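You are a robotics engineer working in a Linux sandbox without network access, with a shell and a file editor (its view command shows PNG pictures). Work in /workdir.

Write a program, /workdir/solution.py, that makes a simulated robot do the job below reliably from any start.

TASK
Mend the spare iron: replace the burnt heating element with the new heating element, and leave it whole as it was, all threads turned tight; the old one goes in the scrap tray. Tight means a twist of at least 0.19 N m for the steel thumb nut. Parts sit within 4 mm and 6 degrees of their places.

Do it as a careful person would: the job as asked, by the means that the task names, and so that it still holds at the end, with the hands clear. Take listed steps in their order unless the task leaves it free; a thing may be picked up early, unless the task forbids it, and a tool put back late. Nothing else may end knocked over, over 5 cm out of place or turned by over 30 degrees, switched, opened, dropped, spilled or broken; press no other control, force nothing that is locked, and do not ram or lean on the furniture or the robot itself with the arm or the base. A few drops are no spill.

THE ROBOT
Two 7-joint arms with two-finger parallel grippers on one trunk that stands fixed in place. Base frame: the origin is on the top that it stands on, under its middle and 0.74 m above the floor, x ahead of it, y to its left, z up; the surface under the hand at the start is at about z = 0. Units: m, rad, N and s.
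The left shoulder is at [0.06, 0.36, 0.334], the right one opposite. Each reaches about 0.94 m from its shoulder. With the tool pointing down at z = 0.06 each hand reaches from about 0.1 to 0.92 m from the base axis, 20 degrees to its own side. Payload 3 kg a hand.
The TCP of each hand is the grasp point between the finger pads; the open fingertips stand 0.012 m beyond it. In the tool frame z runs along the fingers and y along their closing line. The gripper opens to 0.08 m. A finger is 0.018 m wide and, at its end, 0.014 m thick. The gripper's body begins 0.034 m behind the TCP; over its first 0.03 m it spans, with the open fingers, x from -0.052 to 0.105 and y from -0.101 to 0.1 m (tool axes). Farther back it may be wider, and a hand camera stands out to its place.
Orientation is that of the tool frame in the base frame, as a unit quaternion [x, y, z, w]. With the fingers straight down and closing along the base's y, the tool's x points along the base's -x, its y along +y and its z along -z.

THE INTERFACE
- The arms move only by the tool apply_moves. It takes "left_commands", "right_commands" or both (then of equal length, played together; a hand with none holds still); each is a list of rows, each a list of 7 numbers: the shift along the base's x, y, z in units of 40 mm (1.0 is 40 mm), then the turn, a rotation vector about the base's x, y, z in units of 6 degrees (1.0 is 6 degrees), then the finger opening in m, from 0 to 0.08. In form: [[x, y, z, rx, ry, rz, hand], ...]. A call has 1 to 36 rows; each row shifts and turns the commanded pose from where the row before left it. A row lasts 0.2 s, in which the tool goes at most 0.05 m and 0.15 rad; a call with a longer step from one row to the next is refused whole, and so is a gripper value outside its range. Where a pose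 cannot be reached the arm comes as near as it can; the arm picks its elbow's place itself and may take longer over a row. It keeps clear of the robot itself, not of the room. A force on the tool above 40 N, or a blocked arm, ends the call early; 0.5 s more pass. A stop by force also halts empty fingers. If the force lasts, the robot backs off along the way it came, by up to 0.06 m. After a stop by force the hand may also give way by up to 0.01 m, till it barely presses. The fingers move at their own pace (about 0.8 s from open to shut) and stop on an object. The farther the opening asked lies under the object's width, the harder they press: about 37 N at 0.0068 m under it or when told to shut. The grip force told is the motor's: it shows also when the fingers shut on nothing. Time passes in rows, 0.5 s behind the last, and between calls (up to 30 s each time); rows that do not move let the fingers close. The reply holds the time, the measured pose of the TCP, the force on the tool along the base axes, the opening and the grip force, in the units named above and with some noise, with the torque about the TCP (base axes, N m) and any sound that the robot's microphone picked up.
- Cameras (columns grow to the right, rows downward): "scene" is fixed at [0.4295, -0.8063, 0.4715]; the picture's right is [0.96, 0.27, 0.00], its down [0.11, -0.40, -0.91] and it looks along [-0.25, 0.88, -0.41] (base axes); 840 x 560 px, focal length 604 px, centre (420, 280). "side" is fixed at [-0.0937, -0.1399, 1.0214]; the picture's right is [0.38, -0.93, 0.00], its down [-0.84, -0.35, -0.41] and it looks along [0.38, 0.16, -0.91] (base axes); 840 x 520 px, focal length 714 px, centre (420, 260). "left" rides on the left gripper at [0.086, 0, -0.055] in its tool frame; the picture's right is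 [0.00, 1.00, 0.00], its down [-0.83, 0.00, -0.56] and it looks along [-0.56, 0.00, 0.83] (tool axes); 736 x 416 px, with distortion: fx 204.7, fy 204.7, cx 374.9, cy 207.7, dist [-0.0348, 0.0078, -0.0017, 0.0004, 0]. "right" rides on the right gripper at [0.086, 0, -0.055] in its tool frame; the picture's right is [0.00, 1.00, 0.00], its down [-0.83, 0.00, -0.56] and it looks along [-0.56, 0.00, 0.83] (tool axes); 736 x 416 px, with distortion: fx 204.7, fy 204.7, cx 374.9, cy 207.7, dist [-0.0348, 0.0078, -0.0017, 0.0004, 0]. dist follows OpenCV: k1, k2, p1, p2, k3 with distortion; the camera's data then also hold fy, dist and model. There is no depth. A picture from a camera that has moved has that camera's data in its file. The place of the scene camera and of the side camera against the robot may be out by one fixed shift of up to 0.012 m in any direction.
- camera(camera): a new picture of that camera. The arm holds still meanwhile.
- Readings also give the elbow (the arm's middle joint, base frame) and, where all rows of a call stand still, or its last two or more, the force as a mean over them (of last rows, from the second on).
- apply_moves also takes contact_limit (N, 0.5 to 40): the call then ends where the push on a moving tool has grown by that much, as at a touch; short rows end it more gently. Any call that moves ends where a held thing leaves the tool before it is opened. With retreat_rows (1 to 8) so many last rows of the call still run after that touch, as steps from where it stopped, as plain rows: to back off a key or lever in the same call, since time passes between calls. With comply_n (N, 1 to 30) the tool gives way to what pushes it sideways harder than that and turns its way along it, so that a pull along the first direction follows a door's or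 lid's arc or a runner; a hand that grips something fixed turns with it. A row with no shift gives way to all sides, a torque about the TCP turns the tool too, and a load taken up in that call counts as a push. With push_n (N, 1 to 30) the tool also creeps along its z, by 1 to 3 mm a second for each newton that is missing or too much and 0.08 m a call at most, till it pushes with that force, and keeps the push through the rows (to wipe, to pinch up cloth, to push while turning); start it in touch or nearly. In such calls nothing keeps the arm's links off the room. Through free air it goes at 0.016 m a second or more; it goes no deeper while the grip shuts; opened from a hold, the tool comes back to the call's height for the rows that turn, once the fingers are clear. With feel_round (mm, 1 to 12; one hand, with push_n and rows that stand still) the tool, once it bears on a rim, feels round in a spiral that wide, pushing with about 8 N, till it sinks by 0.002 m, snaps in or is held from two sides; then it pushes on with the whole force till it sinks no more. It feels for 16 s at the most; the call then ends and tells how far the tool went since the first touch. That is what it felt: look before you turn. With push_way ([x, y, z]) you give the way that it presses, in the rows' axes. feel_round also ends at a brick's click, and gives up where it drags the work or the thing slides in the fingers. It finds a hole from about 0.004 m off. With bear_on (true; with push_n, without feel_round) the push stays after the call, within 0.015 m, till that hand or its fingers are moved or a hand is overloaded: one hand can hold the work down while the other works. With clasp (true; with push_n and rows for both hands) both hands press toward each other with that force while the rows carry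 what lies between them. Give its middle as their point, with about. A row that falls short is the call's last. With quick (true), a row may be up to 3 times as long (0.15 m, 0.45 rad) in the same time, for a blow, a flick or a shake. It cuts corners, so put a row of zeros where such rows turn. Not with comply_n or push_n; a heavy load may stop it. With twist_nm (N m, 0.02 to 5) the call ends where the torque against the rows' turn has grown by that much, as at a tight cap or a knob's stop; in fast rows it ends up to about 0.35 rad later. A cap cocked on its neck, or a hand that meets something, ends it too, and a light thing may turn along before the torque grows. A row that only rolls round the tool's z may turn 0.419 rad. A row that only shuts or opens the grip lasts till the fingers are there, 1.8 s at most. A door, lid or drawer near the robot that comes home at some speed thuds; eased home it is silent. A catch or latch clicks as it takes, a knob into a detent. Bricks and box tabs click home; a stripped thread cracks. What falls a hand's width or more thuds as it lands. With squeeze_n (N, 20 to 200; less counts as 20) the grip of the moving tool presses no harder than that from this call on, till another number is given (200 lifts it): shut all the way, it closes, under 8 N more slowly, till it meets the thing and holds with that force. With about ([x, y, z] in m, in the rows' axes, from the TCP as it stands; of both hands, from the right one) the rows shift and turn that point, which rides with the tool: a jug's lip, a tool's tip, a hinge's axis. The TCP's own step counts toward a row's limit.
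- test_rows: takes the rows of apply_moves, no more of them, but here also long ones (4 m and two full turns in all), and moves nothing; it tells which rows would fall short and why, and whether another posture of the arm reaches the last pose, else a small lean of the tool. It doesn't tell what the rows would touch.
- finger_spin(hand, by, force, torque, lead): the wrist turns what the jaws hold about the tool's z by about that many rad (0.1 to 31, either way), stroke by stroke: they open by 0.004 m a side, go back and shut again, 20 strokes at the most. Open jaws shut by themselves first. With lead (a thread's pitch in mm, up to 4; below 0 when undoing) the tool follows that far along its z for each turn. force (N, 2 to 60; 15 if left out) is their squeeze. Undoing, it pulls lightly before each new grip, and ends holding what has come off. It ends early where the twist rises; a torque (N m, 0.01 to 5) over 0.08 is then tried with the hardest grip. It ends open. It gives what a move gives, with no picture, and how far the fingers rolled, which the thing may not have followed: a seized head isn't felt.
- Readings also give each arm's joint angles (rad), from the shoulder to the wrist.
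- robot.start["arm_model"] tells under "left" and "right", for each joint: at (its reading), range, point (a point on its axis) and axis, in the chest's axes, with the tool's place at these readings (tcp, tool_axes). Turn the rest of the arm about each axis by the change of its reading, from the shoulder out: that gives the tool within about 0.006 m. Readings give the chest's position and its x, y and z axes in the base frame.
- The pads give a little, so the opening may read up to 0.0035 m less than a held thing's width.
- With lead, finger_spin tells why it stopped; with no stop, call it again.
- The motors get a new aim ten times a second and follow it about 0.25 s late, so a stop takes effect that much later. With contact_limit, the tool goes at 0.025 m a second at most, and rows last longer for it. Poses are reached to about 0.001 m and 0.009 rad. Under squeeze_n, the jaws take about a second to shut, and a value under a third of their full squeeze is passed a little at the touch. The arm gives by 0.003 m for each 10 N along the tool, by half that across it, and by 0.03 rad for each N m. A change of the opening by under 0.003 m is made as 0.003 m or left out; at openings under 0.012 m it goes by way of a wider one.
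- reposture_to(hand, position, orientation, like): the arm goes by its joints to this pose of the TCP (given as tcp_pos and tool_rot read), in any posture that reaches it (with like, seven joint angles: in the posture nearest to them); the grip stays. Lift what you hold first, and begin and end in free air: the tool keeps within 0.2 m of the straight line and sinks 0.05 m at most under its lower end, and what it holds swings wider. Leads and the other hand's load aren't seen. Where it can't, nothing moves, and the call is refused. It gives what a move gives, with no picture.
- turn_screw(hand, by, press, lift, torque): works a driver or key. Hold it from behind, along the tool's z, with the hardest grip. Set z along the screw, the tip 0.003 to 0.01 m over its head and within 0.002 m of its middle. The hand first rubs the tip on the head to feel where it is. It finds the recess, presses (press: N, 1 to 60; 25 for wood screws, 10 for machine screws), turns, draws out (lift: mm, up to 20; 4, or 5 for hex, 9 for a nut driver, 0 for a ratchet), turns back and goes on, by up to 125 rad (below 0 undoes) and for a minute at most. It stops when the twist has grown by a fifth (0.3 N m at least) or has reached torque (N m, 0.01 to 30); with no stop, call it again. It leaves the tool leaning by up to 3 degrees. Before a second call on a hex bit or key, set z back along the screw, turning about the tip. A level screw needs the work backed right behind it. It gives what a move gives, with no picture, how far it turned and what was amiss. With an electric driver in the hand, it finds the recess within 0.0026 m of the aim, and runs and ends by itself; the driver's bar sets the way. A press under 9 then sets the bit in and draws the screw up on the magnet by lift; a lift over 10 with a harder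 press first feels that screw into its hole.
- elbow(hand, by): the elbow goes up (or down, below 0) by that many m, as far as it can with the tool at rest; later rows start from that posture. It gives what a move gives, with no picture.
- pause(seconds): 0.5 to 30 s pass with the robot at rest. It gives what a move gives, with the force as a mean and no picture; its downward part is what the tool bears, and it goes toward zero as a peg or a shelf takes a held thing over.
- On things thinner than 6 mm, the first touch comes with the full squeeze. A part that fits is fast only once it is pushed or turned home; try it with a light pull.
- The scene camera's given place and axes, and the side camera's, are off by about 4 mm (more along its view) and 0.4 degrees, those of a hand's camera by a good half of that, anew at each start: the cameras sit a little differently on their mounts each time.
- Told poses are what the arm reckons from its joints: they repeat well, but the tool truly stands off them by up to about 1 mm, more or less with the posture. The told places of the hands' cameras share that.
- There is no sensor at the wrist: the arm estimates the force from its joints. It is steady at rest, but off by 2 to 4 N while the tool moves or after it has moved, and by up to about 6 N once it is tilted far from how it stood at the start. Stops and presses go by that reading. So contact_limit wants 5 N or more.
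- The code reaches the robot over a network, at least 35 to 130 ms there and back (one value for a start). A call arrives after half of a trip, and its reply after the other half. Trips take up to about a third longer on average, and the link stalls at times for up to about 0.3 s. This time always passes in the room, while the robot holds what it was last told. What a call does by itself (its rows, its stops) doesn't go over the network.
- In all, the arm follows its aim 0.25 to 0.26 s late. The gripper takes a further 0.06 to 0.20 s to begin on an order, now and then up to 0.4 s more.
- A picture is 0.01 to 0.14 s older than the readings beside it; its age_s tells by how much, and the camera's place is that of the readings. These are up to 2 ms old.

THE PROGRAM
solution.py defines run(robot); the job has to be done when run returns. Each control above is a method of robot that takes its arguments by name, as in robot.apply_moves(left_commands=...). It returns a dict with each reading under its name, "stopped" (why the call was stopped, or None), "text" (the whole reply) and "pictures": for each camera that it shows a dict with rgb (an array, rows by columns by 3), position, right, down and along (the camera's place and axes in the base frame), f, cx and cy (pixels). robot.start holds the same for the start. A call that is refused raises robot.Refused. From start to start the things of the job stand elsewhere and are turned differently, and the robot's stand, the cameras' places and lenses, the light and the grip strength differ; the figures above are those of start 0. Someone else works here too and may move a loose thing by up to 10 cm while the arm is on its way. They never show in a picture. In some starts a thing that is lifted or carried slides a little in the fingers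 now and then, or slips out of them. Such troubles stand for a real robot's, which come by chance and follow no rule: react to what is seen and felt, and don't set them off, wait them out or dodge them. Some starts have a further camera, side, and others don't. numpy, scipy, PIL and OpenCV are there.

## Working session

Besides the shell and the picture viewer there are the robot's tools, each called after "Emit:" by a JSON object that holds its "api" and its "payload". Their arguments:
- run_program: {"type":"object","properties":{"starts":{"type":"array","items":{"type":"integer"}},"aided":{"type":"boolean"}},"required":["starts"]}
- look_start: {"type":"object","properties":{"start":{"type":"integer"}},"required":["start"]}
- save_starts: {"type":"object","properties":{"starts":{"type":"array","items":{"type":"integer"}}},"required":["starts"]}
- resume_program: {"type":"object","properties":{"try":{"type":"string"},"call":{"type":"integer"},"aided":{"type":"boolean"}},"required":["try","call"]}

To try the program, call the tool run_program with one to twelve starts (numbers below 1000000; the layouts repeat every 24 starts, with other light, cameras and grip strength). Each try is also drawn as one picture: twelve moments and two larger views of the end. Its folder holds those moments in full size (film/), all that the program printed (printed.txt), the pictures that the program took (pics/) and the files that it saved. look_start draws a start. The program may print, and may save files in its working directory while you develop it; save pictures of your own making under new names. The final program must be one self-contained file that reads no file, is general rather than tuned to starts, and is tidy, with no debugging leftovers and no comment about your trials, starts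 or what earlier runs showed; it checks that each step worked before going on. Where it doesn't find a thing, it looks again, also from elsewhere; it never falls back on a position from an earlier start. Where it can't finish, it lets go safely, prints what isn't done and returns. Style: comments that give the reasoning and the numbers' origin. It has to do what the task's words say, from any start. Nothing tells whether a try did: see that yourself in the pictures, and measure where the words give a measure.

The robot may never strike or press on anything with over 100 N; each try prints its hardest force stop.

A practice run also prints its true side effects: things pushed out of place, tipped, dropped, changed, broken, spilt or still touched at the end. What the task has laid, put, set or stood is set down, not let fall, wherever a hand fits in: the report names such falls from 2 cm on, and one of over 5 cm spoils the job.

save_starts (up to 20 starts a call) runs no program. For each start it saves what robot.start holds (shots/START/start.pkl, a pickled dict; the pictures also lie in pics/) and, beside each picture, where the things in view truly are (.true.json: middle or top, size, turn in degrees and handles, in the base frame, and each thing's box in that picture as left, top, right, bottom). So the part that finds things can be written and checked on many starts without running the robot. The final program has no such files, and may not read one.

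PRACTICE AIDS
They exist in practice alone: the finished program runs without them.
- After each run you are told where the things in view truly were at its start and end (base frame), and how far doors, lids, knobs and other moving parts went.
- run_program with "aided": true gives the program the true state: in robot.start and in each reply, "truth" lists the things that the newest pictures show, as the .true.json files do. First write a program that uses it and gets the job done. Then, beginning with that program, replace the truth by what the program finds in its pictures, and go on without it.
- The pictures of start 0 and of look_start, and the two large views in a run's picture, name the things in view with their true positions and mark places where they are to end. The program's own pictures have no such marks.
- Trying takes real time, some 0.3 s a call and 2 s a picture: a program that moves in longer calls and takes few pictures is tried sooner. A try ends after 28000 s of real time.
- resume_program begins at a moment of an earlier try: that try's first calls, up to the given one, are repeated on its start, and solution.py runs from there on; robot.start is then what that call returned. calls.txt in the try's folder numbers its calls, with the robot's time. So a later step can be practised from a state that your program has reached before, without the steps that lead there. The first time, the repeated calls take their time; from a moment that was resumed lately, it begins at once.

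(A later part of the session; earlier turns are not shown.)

View /workdir/dev/a.jpg

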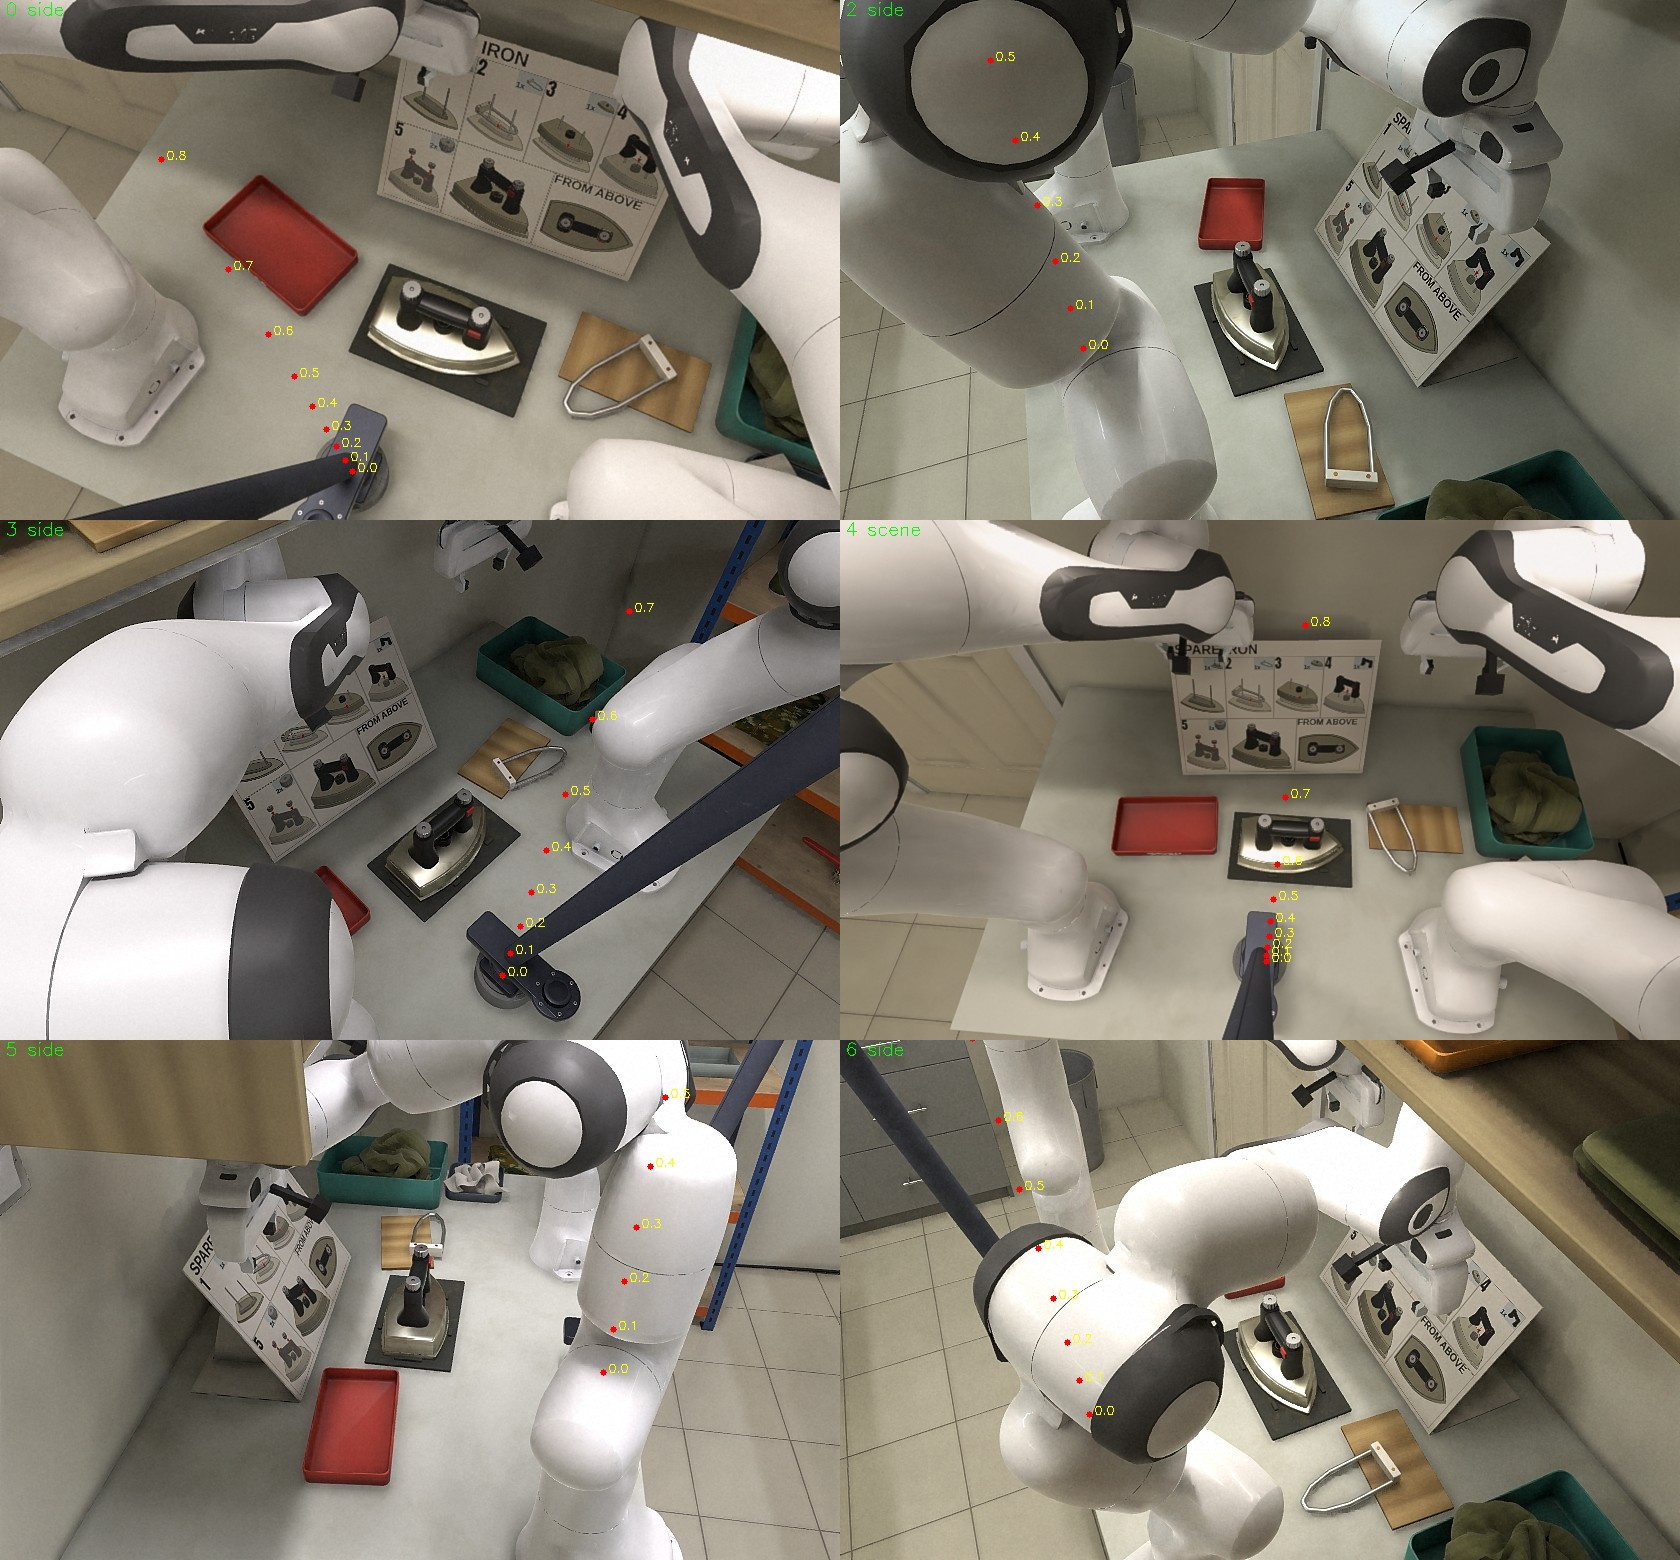

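```bash
cd /workdir; wc -l src/*; cat dev/build.sh
```

```text
   77 src/a_base.py
  110 src/b_shape.py
   99 src/c_parts.py
  215 src/d_see.py
  200 src/e_arm.py
  126 src/f_bench.py
  311 src/g_job.py
 1138 total
# dev/build.sh final | dev [extra.py]
cd /workdir
cat src/[a-z]_*.py > solution.py
if [ "$1" = dev ]; then cat dev/wrap.py $2 >> solution.py; fi
python3 -m py_compile solution.py && wc -l solution.py
```

```bash
cd /workdir; cat src/a_base.py src/b_shape.py src/c_parts.py
```

```text
import copy
import functools

import cv2
import numpy as np
from scipy.spatial import ConvexHull
from scipy.spatial.transform import Rotation

UP = np.array([0.0, 0.0, 1.0])


class Trouble(Exception):
    """A step did not work; the text says what was seen or felt."""


# ---------------------------------------------------------------------------
# Poses are 4 x 4 matrices. Lengths are in metres; angles that are written
# out are in degrees.
# ---------------------------------------------------------------------------

def pose_of(place=(0, 0, 0), rotvec=(0, 0, 0)):
    pose = np.eye(4)
    pose[:3, :3] = cv2.Rodrigues(np.asarray(rotvec, float))[0]
    pose[:3, 3] = place
    return pose


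def shift(x=0.0, y=0.0, z=0.0):
    return pose_of((x, y, z))


def turn(x=0.0, y=0.0, z=0.0):
    return pose_of(rotvec=np.radians([x, y, z]))


def inverse(pose):
    return np.linalg.inv(pose)


def carry(pose, points):
    return np.asarray(points, float) @ pose[:3, :3].T + pose[:3, 3]


def rotvec_of(matrix):
    return Rotation.from_matrix(matrix[:3, :3]).as_rotvec()


def yaw_of(pose):
    return np.degrees(np.arctan2(pose[1, 0], pose[0, 0]))


def tilt_of(pose):
    return np.degrees(np.arccos(np.clip(pose[2, 2], -1, 1)))


def nudged(pose, step, about):
    """The pose shifted by step[:3] and turned by step[3:] about a point."""
    return pose_of(about + step[:3], step[3:]) @ pose_of(-about) @ pose


def pose_gap(start, end):
    """The shift and the turn, in the base's axes, from one pose to another."""
    return np.r_[end[:3, 3] - start[:3, 3], rotvec_of(end[:3, :3] @ start[:3, :3].T)]


def at_height(pose, z):
    return shift(z=z - pose[2, 3]) @ pose


def unit(vectors):
    return vectors / np.maximum(np.linalg.norm(vectors, axis=-1, keepdims=True), 1e-12)


def dot(a, b):
    return np.sum(a * b, axis=-1)


# ---------------------------------------------------------------------------
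# Shapes. A thing is a few convex lumps and flat marks. The same lumps give
# the edges to look for, tell what hides what, and keep the hand clear.
# ---------------------------------------------------------------------------

# What an edge looks like when it is crossed from the inside out.
ANY, DARK, BRIGHT, RED, BRASS, UNSEEN = range(6)


def box(xs, ys, zs):
    return np.array([(x, y, z) for x in xs for y in ys for z in zs], float)


def ring(x, y, z, rx, ry=None, power=2.0, count=24):
    """A level circle or ellipse; a power over 2 makes it squarer."""
    angle = np.arange(count) * 2 * np.pi / count
    c, s = (np.sign(v) * np.abs(v) ** (2 / power) for v in (np.cos(angle), np.sin(angle)))
    return np.column_stack([x + rx * c, y + (ry or rx) * s, np.full(count, z)])


def drum(x, y, zs, radius):
    return np.vstack([ring(x, y, z, radius) for z in zs])


def rod(start, end, radius):
    """A round bar between two points of the same height."""
    side = np.cross(UP, unit(np.subtract(end, start)))
    angle = np.arange(12)[:, None] * np.pi / 6
    section = radius * (np.cos(angle) * side + np.sin(angle) * UP)
    return np.vstack([section + start, section + end])


class Shape:
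    """lumps: (points, look of the outline, look of the sharp edges).
    marks: (closed curve, the way its face points, look)."""

    def __init__(self, lumps, marks=(), spacing=0.003):
        self.planes, self.corners, edges = [], [], []
        for points, outline, crease in lumps:
            hull = ConvexHull(points)
            self.planes.append(np.unique(hull.equations.round(7), axis=0))
            self.corners.append(points[hull.vertices])
            for face, others in enumerate(hull.neighbors):
                for k, other in enumerate(others):
                    n1, n2 = hull.equations[[face, other], :3]
                    if face < other and n1 @ n2 < 0.99999:
                        a, b = points[np.delete(hull.simplices[face], k)]
                        edges.append((a, b, n1, n2, n1 + n2, outline,
                                      crease if n1 @ n2 < 0.6 else UNSEEN))
        for curve, face, look in marks:
            for a, b in zip(curve, np.roll(curve, -1, axis=0)):
                edges.append((a, b, face, face, (a + b) / 2 - curve.mean(axis=0), look, look))
        a, b, n1, n2, out, outline, crease = map(np.array, zip(*edges))
        length = np.linalg.norm(b - a, axis=1)
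        count = np.ceil(length / spacing).astype(int)
        edge = np.repeat(np.arange(len(a)), count)
        share = np.concatenate([(np.arange(n) + 0.5) / n for n in count])
        self.points = a[edge] + share[:, None] * (b - a)[edge]
        self.along, self.length = unit(b - a)[edge], (length / count)[edge]
        self.n1, self.n2, self.out = n1[edge], n2[edge], out[edge]
        # Where two lumps join there is no edge to see.
        inward = 0.0005 * (self.n1 - self.n2)
        joint = np.minimum(self.distance(self.points + inward), self.distance(self.points - inward)) < -1e-5
        self.outline, self.crease = (np.where(joint, UNSEEN, look[edge]) for look in (outline, crease))
        self.vertices = np.vstack(self.corners)
        self.middle = (self.vertices.min(axis=0) + self.vertices.max(axis=0)) / 2
        self.radius = np.linalg.norm(self.vertices - self.middle, axis=1).max()
        # For clearance: the corners and edges, thinned to a point a centimetre.
        probes = np.vstack([self.vertices, self.points])
        self.probes = probes[np.unique(np.round(probes / 0.01), axis=0, return_index=True)[1]]

    def distance(self, points):
        """A lower bound of each point's distance from the shape."""
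        return np.min([(points @ p[:, :3].T + p[:, 3]).max(axis=-1) for p in self.planes], axis=0)

    def hides(self, eye, points):
        """Whether the line of sight to each point runs through a lump."""
        hidden = np.zeros(len(points), bool)
        for p in self.planes:
            # Lumps are shrunk by 0.3 mm, so that none hides its own edges.
            gap = p[:, :3] @ eye + p[:, 3] + 0.0003
            rate = (points - eye) @ p[:, :3].T + 1e-12
            cross = -gap / rate
            enter = np.where(rate < 0, cross, 0).max(axis=1).clip(0)
            leave = np.where(rate > 0, cross, 1).min(axis=1).clip(None, 1)
            hidden |= enter < leave
        return hidden


class Thing:
    """A shape at a pose. slack: how far the pose may be off along and about
    x, y and z. After a fit, seen is the length in pixels of its edges that
    were in view, and match the share of them that the pictures bear out."""

    def __init__(self, shape, pose, slack=None, pivot=None):
        self.shape, self.pose, self.slack, self.pivot = shape, pose, slack, pivot
        self.seen = self.match = 0.0

    @property
    def middle(self):
        return carry(self.pose, self.shape.middle)

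    def distance(self, points):
        return self.shape.distance(carry(inverse(self.pose), points))

    def hides(self, eye, points):
        back = inverse(self.pose)
        return self.shape.hides(carry(back, eye), carry(back, points))


# ---------------------------------------------------------------------------
# The things of the job, with their measured sizes. The iron's parts are drawn
# where they sit in the whole iron: the origin is on the bench under the
# middle of its mat, and the nose points along -y.
# ---------------------------------------------------------------------------

STUDS = (0.058, -0.0396)     # y of the rear and of the front stud
STUD_TOP = 0.141


def outline(ys, halves, z):
    """The iron's plan at height z, from half widths along y, given in mm."""
    return np.array([(side * half, y, z) for y, half in zip(ys, halves) for side in (-1, 1)]) / 1000


def sole_shape():
    plate = ((-111, -100, -80, -60, -40, -20, 0, 25, 50, 80, 110.6),
             (0.5, 12.3, 28.8, 41, 49.5, 55.4, 58.8, 59.7, 59.4, 55.1, 47.1))
    rib = ((-58, -38, 0, 77), (3, 17, 25, 25))
    lumps = [(np.vstack([outline(*plate, 16.5), outline(*plate, 17.8)]), BRIGHT, UNSEEN),
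             (np.vstack([outline(*rib, 18), outline(*rib, 27)]), UNSEEN, UNSEEN)]
    return Shape(lumps + [(drum(0, y, (0.027, STUD_TOP), 0.0029), ANY, UNSEEN) for y in STUDS])


def element_shape():
    """A tube bent round the sole's rib, with a terminal block across its ends."""
    bends = [(0.032, 0.082), (0.032, 0.0), (0.0234, -0.04), (0.008, -0.064)]
    bends += [(-x, y) for x, y in bends[::-1]]
    tube = [rod((*a, 0.0228), (*b, 0.0228), 0.0045) for a, b in zip(bends, bends[1:])]
    block = box((-0.0342, 0.0342), (0.0803, 0.0948), (0.018, 0.042))
    terminals = [(ring(x, 0.0876, 0.042, 0.003, count=12), UP, ANY) for x in (-0.022, 0.022)]
    return Shape([(block, ANY, ANY)] + [(piece, ANY, UNSEEN) for piece in tube], terminals)


def cover_shape():
    """A shell with a bevelled top, two holes and a black knob with a white ring."""
    ys = np.array([-102, -85, -60, -40, -20, 0, 25, 50, 80, 110.4])
    halves = np.array([0.5, 17.3, 34.3, 43.5, 49.9, 54.2, 55.8, 55.3, 50.8, 43.3])
    shell = np.vstack([outline(ys, halves, 18), outline(0.975 * ys - 0.6, 0.978 * halves, 49.6),
                       outline(0.947 * ys + 1.4, 0.929 * halves, 52)])
    foot = ring(0, 0.009, 0.0521, 0.016)
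    knob = np.vstack([foot, ring(0, 0.009, 0.0706, 0.0147)])
    marks = [(ring(0, y, 0.052, 0.004, count=12), UP, ANY) for y in STUDS]
    marks += [(foot, UP, DARK), (ring(0, 0.009, 0.0706, 0.0104), UP, BRIGHT),
              (ring(0, 0.009, 0.0706, 0.0091), UP, DARK)]
    return Shape([(shell, ANY, UNSEEN), (knob, DARK, UNSEEN)], marks)


def handle_shape():
    """Two bored posts with flared feet, an oval bar between them, a red lamp."""
    lumps = []
    for y, foot in zip(STUDS, (0.0289, 0.0189)):
        sections = [ring(0, y, *size, power=3.2) for size in (
            (0.052, foot, 0.0186), (0.085, 0.0157, 0.0147), (0.112, 0.0161, 0.0159), (0.126, 0.0146, 0.0146))]
        lumps += [np.vstack(sections[:2]), np.vstack(sections[1:])]
    bar = [ring(0, 0.1104, y, 0.0157 * k, 0.0114 * k, power=2.4)[:, [0, 2, 1]]
           for y, k in ((-0.032, 0.87), (-0.01, 0.97), (0.009, 1), (0.028, 0.97), (0.05, 0.87))]
    lamp = box((-0.0192, -0.014), (-0.047, -0.0307), (0.1045, 0.1176))
    bores = [(ring(0, y, 0.126, 0.0042, count=12), UP, DARK) for y in STUDS]
    return Shape([(lump, DARK, UNSEEN) for lump in lumps + [np.vstack(bar)]] + [(lamp, RED, UNSEEN)], bores)


def nut_shape():
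    """A fluted head on a collar, drawn about its own axis at the height of its seat."""
    head = np.vstack([ring(0, 0, 0.1318, 0.0128), ring(0, 0, 0.143, 0.0118)])
    bore = [(ring(0, 0, z, 0.0032, count=12), face, DARK) for z, face in ((0.143, UP), (0.126, -UP))]
    return Shape([(head, ANY, ANY), (drum(0, 0, (0.126, 0.133), 0.0092), ANY, ANY)], bore, spacing=0.0015)


SOLE, ELEMENT, COVER, HANDLE, NUT = sole_shape(), element_shape(), cover_shape(), handle_shape(), nut_shape()
# The mat's edges are rounded, so it looks a little less than 155 x 260 x 8 mm.
MAT = Shape([(box((-0.0771, 0.0771), (-0.1294, 0.1294), (0.0017, 0.0068)), DARK, UNSEEN)])
TRAY = Shape([(np.vstack([box((-0.063, 0.063), (-0.107, 0.107), (0.0,)),
                          box((-0.065, 0.065), (-0.11, 0.11), (0.029,))]), RED, UNSEEN)], spacing=0.006)
# An A3 sheet that leans back at 59 degrees, and the prop behind it.
LEAFLET = Shape([(np.array([(x, y, z) for y in (-0.21, 0.21) for x, z in corners]), look, UNSEEN)
                 for corners, look in ((((-0.0965, 0.005), (0.061, 0.262), (0.063, 0.261)), BRIGHT),
                                       (((-0.09, 0.0), (0.061, 0.25), (0.0965, 0.0)), UNSEEN))], spacing=0.008)


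def gripper(opening):
    """The lumps of the hand in its tool frame; the last five show in its camera."""
    lumps = [box((-0.052, -0.026), (-0.018, 0.018), (-0.08, -0.044)),     # plug box
             box((0.026, 0.105), (-0.014, 0.014), (-0.09, -0.043)),       # camera
             drum(0, 0, (-0.26, -0.105), 0.05),                           # wrist
             box((-0.026, 0.026), (-0.101, 0.101), (-0.105, -0.034))]     # body
    for side in (-1, 1):
        pad = opening / 2 + np.array([0.0, 0.004, 0.014, 0.016, 0.036])
        lumps.append(box((-0.009, 0.009), side * pad[[0, 2]], (-0.004, 0.014)))
        lumps.append(np.vstack([box((-0.009, 0.009), side * pad[[1, 3]], (-0.002,)),
                                box((-0.014, 0.014), side * pad[[2, 4]], (-0.034,))]))
    return lumps


def solid(*lumps):
    """A shape that is only kept clear of, not looked for."""
    return Shape([(lump, UNSEEN, UNSEEN) for lump in lumps], spacing=0.01)
```

```bash
cd /workdir; cat src/d_see.py src/e_arm.py
```

```text
# ---------------------------------------------------------------------------
# Seeing. A thing is found by laying its edges over the pictures: a coarse
# search over place and yaw, then a least-squares fit to the nearest edges.
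# ---------------------------------------------------------------------------

# Slack of a thing that lies flat on something of known height.
FLAT = np.r_[0.05, 0.05, 0.0002, np.radians([0.1, 0.1, 20])]
# The stated error of a hand camera on its mount, with some room to spare.
MOUNT = np.r_[0.003, 0.003, 0.004, np.radians([0.5, 0.5, 0.5])]
# The colour whose fall marks each look, as weights of red, green, blue.
HUES = np.array([[0, 0, 0], [-1, -1, -1], [1, 1, 1], [3, -3, 0], [1.5, 1.5, -3]]) / 3
# Contrast is taken as a share of the brightness, so that it is the same in
# shade; BLACK is added to that, or the grain of dark things would count.
BLACK = 25
FAINT = 0.02      # contrast per pixel that just stands clear of the grain


class View:
    """A hand camera's picture. mount is that camera's error on its mount,
    shared by all its views; hand is the gripper, which hides part of it."""

    def __init__(self, picture, mount, hand):
        self.told = np.eye(4)
        self.told[:3] = np.column_stack([picture[k] for k in ("right", "down", "along", "position")])
        self.mount, self.hand = mount, hand
        self.focal = np.array([picture["f"], picture.get("fy", picture["f"])])
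        self.centre = np.array([picture["cx"], picture["cy"]])
        self.lens = picture.get("dist", np.zeros(5))
        self.colour = cv2.GaussianBlur(picture["rgb"].astype(np.float32), (0, 0), 0.6)
        self.size = np.array(self.colour.shape[1::-1])
        self.fields = {}

    @property
    def pose(self):
        return self.told @ pose_of(self.mount[:3], self.mount[3:])

    def from_tool(self):
        """The same view in the tool frame, for what the hand holds."""
        view = copy.copy(self)
        view.told, view.hand = inverse(self.hand.pose) @ self.told, Thing(self.hand.shape, np.eye(4))
        return view

    def project(self, points):
        """Pixels of points; what is out of view comes out negative."""
        x, y, z = np.moveaxis(carry(inverse(self.pose), points), -1, 0)
        x, y = x / np.maximum(z, 0.005), y / np.maximum(z, 0.005)
        k1, k2, p1, p2, k3 = self.lens
        r2 = x * x + y * y
        grow = 1 + r2 * (k1 + r2 * (k2 + r2 * k3))
        bent = np.stack([x * grow + 2 * p1 * x * y + p2 * (r2 + 2 * x * x),
                         y * grow + 2 * p2 * x * y + p1 * (r2 + 2 * y * y)], axis=-1)
        pixels = bent * self.focal + self.centre
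        inside = (z > 0.005) & (r2 < 6) & np.all((pixels > 3) & (pixels < self.size - 4), axis=-1)
        return np.where(inside[..., None], pixels, -1e3)

    def looks(self, thing):
        """What each point of a thing's edges looks like from here."""
        shape = thing.shape
        sight = carry(inverse(thing.pose), self.pose[:3, 3]) - shape.points
        front1, front2 = dot(sight, shape.n1) > 0, dot(sight, shape.n2) > 0
        return np.where(front1 != front2, shape.outline, np.where(front1, shape.crease, UNSEEN))

    def edges(self, thing, others=()):
        """The points of a thing's edges that can be seen: place, pixel,
        outward way in the picture, look, and length in pixels."""
        shape, eye, look = thing.shape, self.pose[:3, 3], self.looks(thing)
        pick = np.flatnonzero(look != UNSEEN)
        pick = pick[self.project(carry(thing.pose, shape.points[pick]))[:, 0] > 0]
        for cover in (self.hand, thing, *others):
            pick = pick[~cover.hides(eye, carry(thing.pose, shape.points[pick]))]
        points = carry(thing.pose, shape.points[pick])
        pixels = self.project(points)
        along, out = (self.project(points + 1e-5 * way[pick] @ thing.pose[:3, :3].T) - pixels
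                      for way in (shape.along, unit(shape.out)))
        normal = unit(along[:, ::-1] * [1, -1])
        normal *= np.where(dot(normal, out) < 0, -1, 1)[:, None]
        length = np.linalg.norm(along, axis=1) * 1e5 * shape.length[pick]
        return points, pixels, normal, look[pick], np.minimum(length, 4)

    def nearest_edges(self, pixels, normal, look, reach):
        """How far out the best edge within reach lies, and its strength."""
        steps = np.arange(-2 * reach - 2, 2 * reach + 3) / 2
        profile = 0
        for aside in (-1, 0, 1):
            grid = (pixels + aside * normal[:, ::-1] * [1, -1])[:, None] + steps[:, None] * normal[:, None]
            profile += cv2.remap(self.colour, grid.astype(np.float32), None, cv2.INTER_CUBIC,
                                 borderMode=cv2.BORDER_REPLICATE) / 3
        fall = profile[:, :-2] - profile[:, 2:]
        strength = np.where((look == ANY)[:, None], np.sqrt(np.mean(fall ** 2, axis=2)),
                            dot(fall, HUES[look][:, None]))
        before, here, after = strength[:, :-2], strength[:, 1:-1], strength[:, 2:]
        peak = np.where((here >= before) & (here > after), here, 0).clip(0)
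        peak /= profile[:, 2:-2].mean(axis=2) + BLACK
        # Of two edges, the nearer wins unless it is much the weaker.
        best = np.argmax(np.sqrt(peak) * np.exp(-0.7 * (steps[2:-2] / reach) ** 2), axis=1)
        a, b, c, peak = (v[np.arange(len(best)), best] for v in (before, here, after, peak))
        between = np.clip(0.5 * (a - c) / np.minimum(a - 2 * b + c, -1e-9), -0.5, 0.5)
        return steps[2:-2][best] + between / 2, peak

    def field(self, blur):
        """Edge directions at twice their angle, so that light-to-dark and
        dark-to-light agree and clutter cancels; blurred for a coarse search."""
        if blur not in self.fields:
            level = np.log(self.colour + BLACK)
            gx, gy = (cv2.Sobel(level, cv2.CV_32F, *d, scale=1 / 8) for d in ((1, 0), (0, 1)))
            field = np.dstack([np.mean(gx * gx - gy * gy, axis=2), np.mean(2 * gx * gy, axis=2)])
            field /= np.mean(gx * gx + gy * gy, axis=2, keepdims=True) + FAINT ** 2
            self.fields[blur] = cv2.GaussianBlur(field, (0, 0), blur)
        return self.fields[blur]

    def agreement(self, thing, offsets, blur):
        """How well a thing's edges lie along those of the picture, for each
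        of many shifts. Seventy points tell enough, and keep it quick."""
        shape = thing.shape
        pick = np.flatnonzero(self.looks(thing) != UNSEEN)
        pick = pick[~thing.hides(self.pose[:3, 3], carry(thing.pose, shape.points[pick]))]
        if not len(pick):
            return np.zeros(len(offsets))
        run = np.cumsum(shape.length[pick])
        pick = pick[np.searchsorted(run, (np.arange(70) + 0.5) / 70 * run[-1])]
        points = carry(thing.pose, shape.points[pick]) + offsets[:, None]
        pixels = self.project(points)
        x, y = np.moveaxis(self.project(points + 1e-4 * shape.along[pick] @ thing.pose[:3, :3].T) - pixels, -1, 0)
        field = cv2.remap(self.field(blur), pixels.astype(np.float32), None, cv2.INTER_NEAREST)
        return np.mean((field[..., 0] * (y * y - x * x) - field[..., 1] * 2 * x * y) / (x * x + y * y + 1e-12), axis=1)


def fit(views, things, others=(), reaches=(6, 4, 3, 2, 2), mount=False):
    """Moves things, within their slack, onto the edges in the views, and
    sets their match. With mount, the camera's error is found as well."""
    slack = np.concatenate([t.slack for t in things] + [MOUNT])
    pivots = [t.middle if t.pivot is None else t.pivot for t in things]
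    moved = np.concatenate([np.zeros(6 * len(things)), views[0].mount])
    free = slice(None) if mount else slice(-6)
    for reach in reaches:
        rows, offsets, weights, owners, lengths = [], [], [], [], []
        for view in views:
            camera = view.pose
            for k, thing in enumerate(things):
                rest = [t for t in (*things, *others) if t is not thing]
                points, pixels, normal, look, length = view.edges(thing, rest)
                if not len(points):
                    continue
                offset, strength = view.nearest_edges(pixels, normal, look, reach)
                # Pixels outward for each metre that a point moves.
                pull = np.column_stack([dot(view.project(points + 1e-5 * way) - pixels, normal)
                                        for way in np.eye(3)]) * 1e5
                pull[np.abs(pull).max(axis=1) > 1e5] = 0
                row = np.zeros((len(points), len(slack)))
                row[:, 6 * k:6 * k + 6] = np.hstack([pull, np.cross(points - pivots[k], pull)])
                row[:, -6:-3] = -pull @ camera[:3, :3]
                row[:, -3:] = -np.cross(points - camera[:3, 3], pull) @ camera[:3, :3]
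                rows.append(row[:, free])
                offsets.append(offset)
                weights.append(strength ** 4 / (strength ** 4 + FAINT ** 4))
                lengths.append(length)
                owners.append(np.full(len(points), k))
        if not rows:
            for thing in things:
                thing.seen = thing.match = 0.0
            return
        rows, offsets, weights, owners, lengths = map(
            np.concatenate, (rows, offsets, weights, owners, lengths))
        miss = offsets
        for scale in (1.0, 0.5, 0.3, 0.25):
            # Edges that disagree with the rest lose their say. Eight pixels
            # of edge count as one measure that is good to a pixel.
            say = weights * lengths / 8 / (1 + (miss / (scale * reach)) ** 2) ** 2
            step = np.linalg.solve((rows.T * say) @ rows + np.diag(slack[free] ** -2.0),
                                   rows.T @ (say * offsets) - (moved / slack ** 2)[free])
            miss = offsets - rows @ step
        moved[free] += step
        if mount:
            views[0].mount[:] = moved[-6:]
        for k, thing in enumerate(things):
            thing.pose = nudged(thing.pose, step[6 * k:6 * k + 6], pivots[k])
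            own = lengths * (owners == k)
            thing.seen = own.sum()
            thing.match = np.sum(own * weights * np.exp(-(miss / 1.2) ** 2)) / (own.sum() + 10)


def spun(thing, most=180):
    """Copies of a thing turned about the upright, so finely that its ends
    move by 9 mm from one to the next; the thing as it is comes first."""
    step = 0.009 / thing.shape.radius
    count = int(np.radians(most) / step)
    return [Thing(thing.shape, nudged(thing.pose, np.r_[0, 0, 0, k * step * UP], thing.middle), thing.slack)
            for k in sorted(range(-count, count + 1), key=abs)]


def search(views, guesses, span, others=(), plane=np.eye(3)[:2], tries=5):
    """The best fit among the guesses (things), each tried at all places
    within span in a plane. The first guess is also fitted as it stands."""
    first = guesses[0]
    step = np.clip(min(span / 8, first.shape.radius / 6), 0.001, 0.007)
    steps = np.arange(-int(span / step), int(span / step) + 1) * step
    grid = np.stack(np.meshgrid(steps, steps), axis=-1).reshape(-1, 2)
    offsets = grid[np.linalg.norm(grid, axis=1) <= span] @ plane
    scores = 0
    for view in views:
        blur = np.clip(0.6 * step * view.focal[0] / np.linalg.norm(first.middle - view.pose[:3, 3]), 1, 5)
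        scores = scores + np.array([view.agreement(guess, offsets, round(2 * blur) / 2) for guess in guesses])
    best = np.unravel_index(np.argsort(-scores, axis=None)[:400], scores.shape)
    found, places = [], []
    for guess, offset in [(first, np.zeros(3))] + [(guesses[g], offsets[o]) for g, o in zip(*best)]:
        thing = Thing(guess.shape, pose_of(offset) @ guess.pose, guess.slack, guess.pivot)
        place = carry(thing.pose, thing.shape.probes)
        if all(np.linalg.norm(place - other, axis=1).max() > 0.12 * thing.shape.radius + 0.002 for other in places):
            fit(views, [thing], others)
            found.append(thing)
            places.append(place)
            if len(found) > tries:
                break
    # A fit that is half out of view matches more easily, so it counts for less.
    return max(found, key=lambda thing: thing.match * thing.seen ** 0.3)
# ---------------------------------------------------------------------------
# The arms.
# ---------------------------------------------------------------------------

DOWN = turn(y=180)           # fingers down, closing along y, camera toward the robot
# A wall shelf overhangs the bench, out of all the hand cameras' sight. These
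# are its two lower front corners (x, z) with the robot standing at its nearest.
SHELF = ((0.223, 0.714), (0.243, 0.694))
HEADROOM = 0.075             # the forearm's radius of 0.055, and 0.02 to spare
FOREARM = 0.384              # from the wrist to the forearm's top, along joint 5


def between(start, end, other_way=False, stride=0.03):
    """Poses along a straight line, a row apart. The roll about the tool's z
    is split off, since a joint limit may call for the long way round."""
    change = inverse(start) @ end
    x, y, z, w = Rotation.from_matrix(change[:3, :3]).as_quat(canonical=True)
    roll = 2 * np.arctan2(z, w)
    lean = rotvec_of(change @ pose_of(rotvec=-roll * UP))
    if other_way:
        roll -= np.copysign(2 * np.pi, roll)
    way = end[:3, 3] - start[:3, 3]
    count = int(max(np.linalg.norm(way) / stride, (abs(roll) + np.linalg.norm(lean)) / 0.14)) + 1
    return [pose_of(k * way) @ start @ pose_of(rotvec=k * lean) @ pose_of(rotvec=k * roll * UP)
            for k in np.arange(1, count + 1) / count]


class Chain:
    """An arm's joints, to foresee what a move will do to its posture."""

    def __init__(self, model, chest):
        self.at = np.array(model["at"])
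        self.low, self.high = np.array(model["range"]).T
        self.low[3] = 0.6     # straighter than this, the arm can't tell or give force along itself
        self.points, self.axes = np.array(model["point"]) + chest, unit(np.array(model["axis"]))
        self.skew = np.cross(np.eye(3), self.axes[:, None])
        self.tool = pose_of(np.add(model["tcp"], chest), rotvec_of(np.array(model["tool_axes"]).T))

    def place(self, angles):
        """The tool's pose, and each joint's point and axis."""
        change = (angles - self.at)[:, None, None]
        turns = np.tile(np.eye(4), (7, 1, 1))
        turns[:, :3, :3] += np.sin(change) * self.skew + (1 - np.cos(change)) * self.skew @ self.skew
        turns[:, :3, 3] = self.points - dot(turns[:, :3, :3], self.points[:, None])
        for k in range(1, 7):
            turns[k] = turns[k - 1] @ turns[k]
        points = dot(turns[:, :3, :3], self.points[:, None]) + turns[:, :3, 3]
        return turns[6] @ self.tool, points, dot(turns[:, :3, :3], self.axes[:, None])

    def jacobian(self, angles):
        tool, points, axes = self.place(angles)
        return tool, np.hstack([np.cross(axes, tool[:3, 3] - points), axes]).T

    def reach(self, angles, pose, spare=0.02):
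        """The nearest joint angles for a pose, as the robot finds them, or None."""
        for _ in range(12):
            tool, jacobian = self.jacobian(angles)
            gap = pose_gap(tool, pose)
            if np.abs(gap).max() < 0.001:
                return angles
            for _ in range(2):
                step = jacobian.T @ np.linalg.solve(jacobian @ jacobian.T + 1e-4 * np.eye(6), gap)
                stuck = (angles + step < self.low + spare) | (angles + step > self.high - spare)
                if not stuck.any():
                    break
                jacobian[:, stuck] = 0
            angles = angles + step.clip(-0.3, 0.3)
        return None

    def lowered(self, angles, drop):
        """The posture with the elbow swung down and the tool at rest."""
        tool, points, _ = self.place(angles)
        goal = points[3, 2] - drop
        for _ in range(40):
            if self.place(angles)[1][3, 2] <= goal:
                break
            swing = 0.05 * np.linalg.svd(self.jacobian(angles)[1])[2][-1]
            swung = self.reach(min(angles + swing, angles - swing, key=lambda a: self.place(a)[1][3, 2]), tool)
            if swung is None:
                break
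            angles = swung
        return angles

    def headroom(self, angles):
        """The distance of the forearm's axis from the shelf."""
        _, points, axes = self.place(angles)
        back = axes[4] * np.sign(axes[4] @ (points[3] - points[4]))
        forearm = points[4] + np.linspace(0, FOREARM, 30)[:, None] * back
        return min(np.hypot((x - forearm[:, 0]).clip(0), (z - forearm[:, 2]).clip(0)).min() for x, z in SHELF)

    def follow(self, angles, path, spare):
        """How far the elbow must go down for a path to pass under the shelf,
        and the joint angles at its end; None if the arm can't follow it."""
        least = min(HEADROOM, self.headroom(angles) - 0.003)
        for drop in (0.0, 0.03, 0.06, 0.1):
            posture = self.lowered(angles, drop)
            for pose in path:
                posture = self.reach(posture, pose, spare)
                if posture is None:
                    return None
                if self.headroom(posture) < least:
                    break
            else:
                return drop, posture
        return None


@functools.lru_cache(maxsize=None)
def hand_shape(millimetres, in_view=False):
    return solid(*gripper(millimetres / 1000)[3 if in_view else 0:])


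class Astray(Trouble):
    """A thing is not where it was thought to be, and has to be looked for."""

    def __init__(self, thing, sign):
        super().__init__(f"the {thing.name} {sign}")
        self.thing = thing


class Arm:
    """One arm with its camera. readings are shared: each reply tells of both."""

    def __init__(self, robot, side, readings):
        self.robot, self.side, self.readings = robot, side, readings
        self.chain = Chain(robot.start["arm_model"][side], np.array(robot.start["chest position"]))
        self.mount, self.calibrated = np.zeros(6), False
        self.opening = self.read("gripper_width")
        self.part = None      # the part in the fingers ...
        self.load = None      # ... and the same as a thing in the tool frame

    def read(self, name):
        return self.readings[f"{self.side}_{name}"]

    @property
    def pose(self):
        return pose_of(self.read("tcp_pos"), Rotation.from_quat(self.read("tool_rot")).as_rotvec())

    @property
    def angles(self):
        return np.array(self.read("joint angles"))

    def hand(self, pose, opening=None, in_view=False):
        opening = self.read("gripper_width") if opening is None else opening
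        return Thing(hand_shape(round(1000 * opening), in_view), pose)

    def call(self, control, **arguments):
        reply = getattr(self.robot, control)(**arguments)
        self.readings.update(reply)
        return reply["stopped"]

    def view(self, picture=None):
        picture = picture or self.robot.camera(camera=self.side)["pictures"][self.side]
        return View(picture, self.mount, self.hand(self.pose, in_view=True))

    def play(self, path, rest=2, **options):
        """Runs through the poses and lets the arm settle; tells why it stopped."""
        units = np.repeat([0.04, np.radians(6)], 3)
        steps = [pose_gap(a, b) / units for a, b in zip([self.pose] + path, path)] + [np.zeros(6)] * rest
        rows = [step.tolist() + [self.opening] for step in steps]
        stopped = self.call("apply_moves", **{f"{self.side}_commands": rows}, **options)
        if self.part:
            self.part.pose = self.pose @ self.load.pose
            # The pads give by up to 3.5 mm; any narrower, and they are empty.
            if self.read("gripper_width") < self.part.width - 0.006:
                raise Astray(self.forget(), "is not in the fingers")
        return stopped

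    def forget(self):
        part, self.part, self.load = self.part, None, None
        return part

    def follow(self, path):
        """A move through free air. It goes in pieces, since the elbow drifts
        from what was foreseen and may have to be swung down on the way."""
        while path:
            piece, path = path[:14], path[14:]
            drop, _ = self.chain.follow(self.angles, piece, 0.0) or (0.0, None)
            if drop:
                self.call("elbow", hand=self.side, by=-drop)
            stopped = self.play(piece, rest=0 if path else 2)
            if stopped:
                raise Trouble(f"the {self.side} arm was stopped: {stopped}")

    def move(self, goal, stride=0.03):
        """A short straight move that has to arrive."""
        self.follow(between(self.pose, goal, stride=stride))
        if np.linalg.norm(pose_gap(self.pose, goal)[:3]) > 0.004:
            raise Trouble(f"the {self.side} hand did not get to {goal[:3, 3].round(3)}")

    def feel(self, goal, stride=0.005):
        """A slow straight move that ends at a touch; tells whether it did.
        The force estimate is off by up to 4 N in motion, hence 6 N."""
        return bool(self.play(between(self.pose, goal, stride=stride), contact_limit=6))

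    def jaws(self, opening):
        self.opening = opening
        self.play([], rest=4, squeeze_n=200)
```

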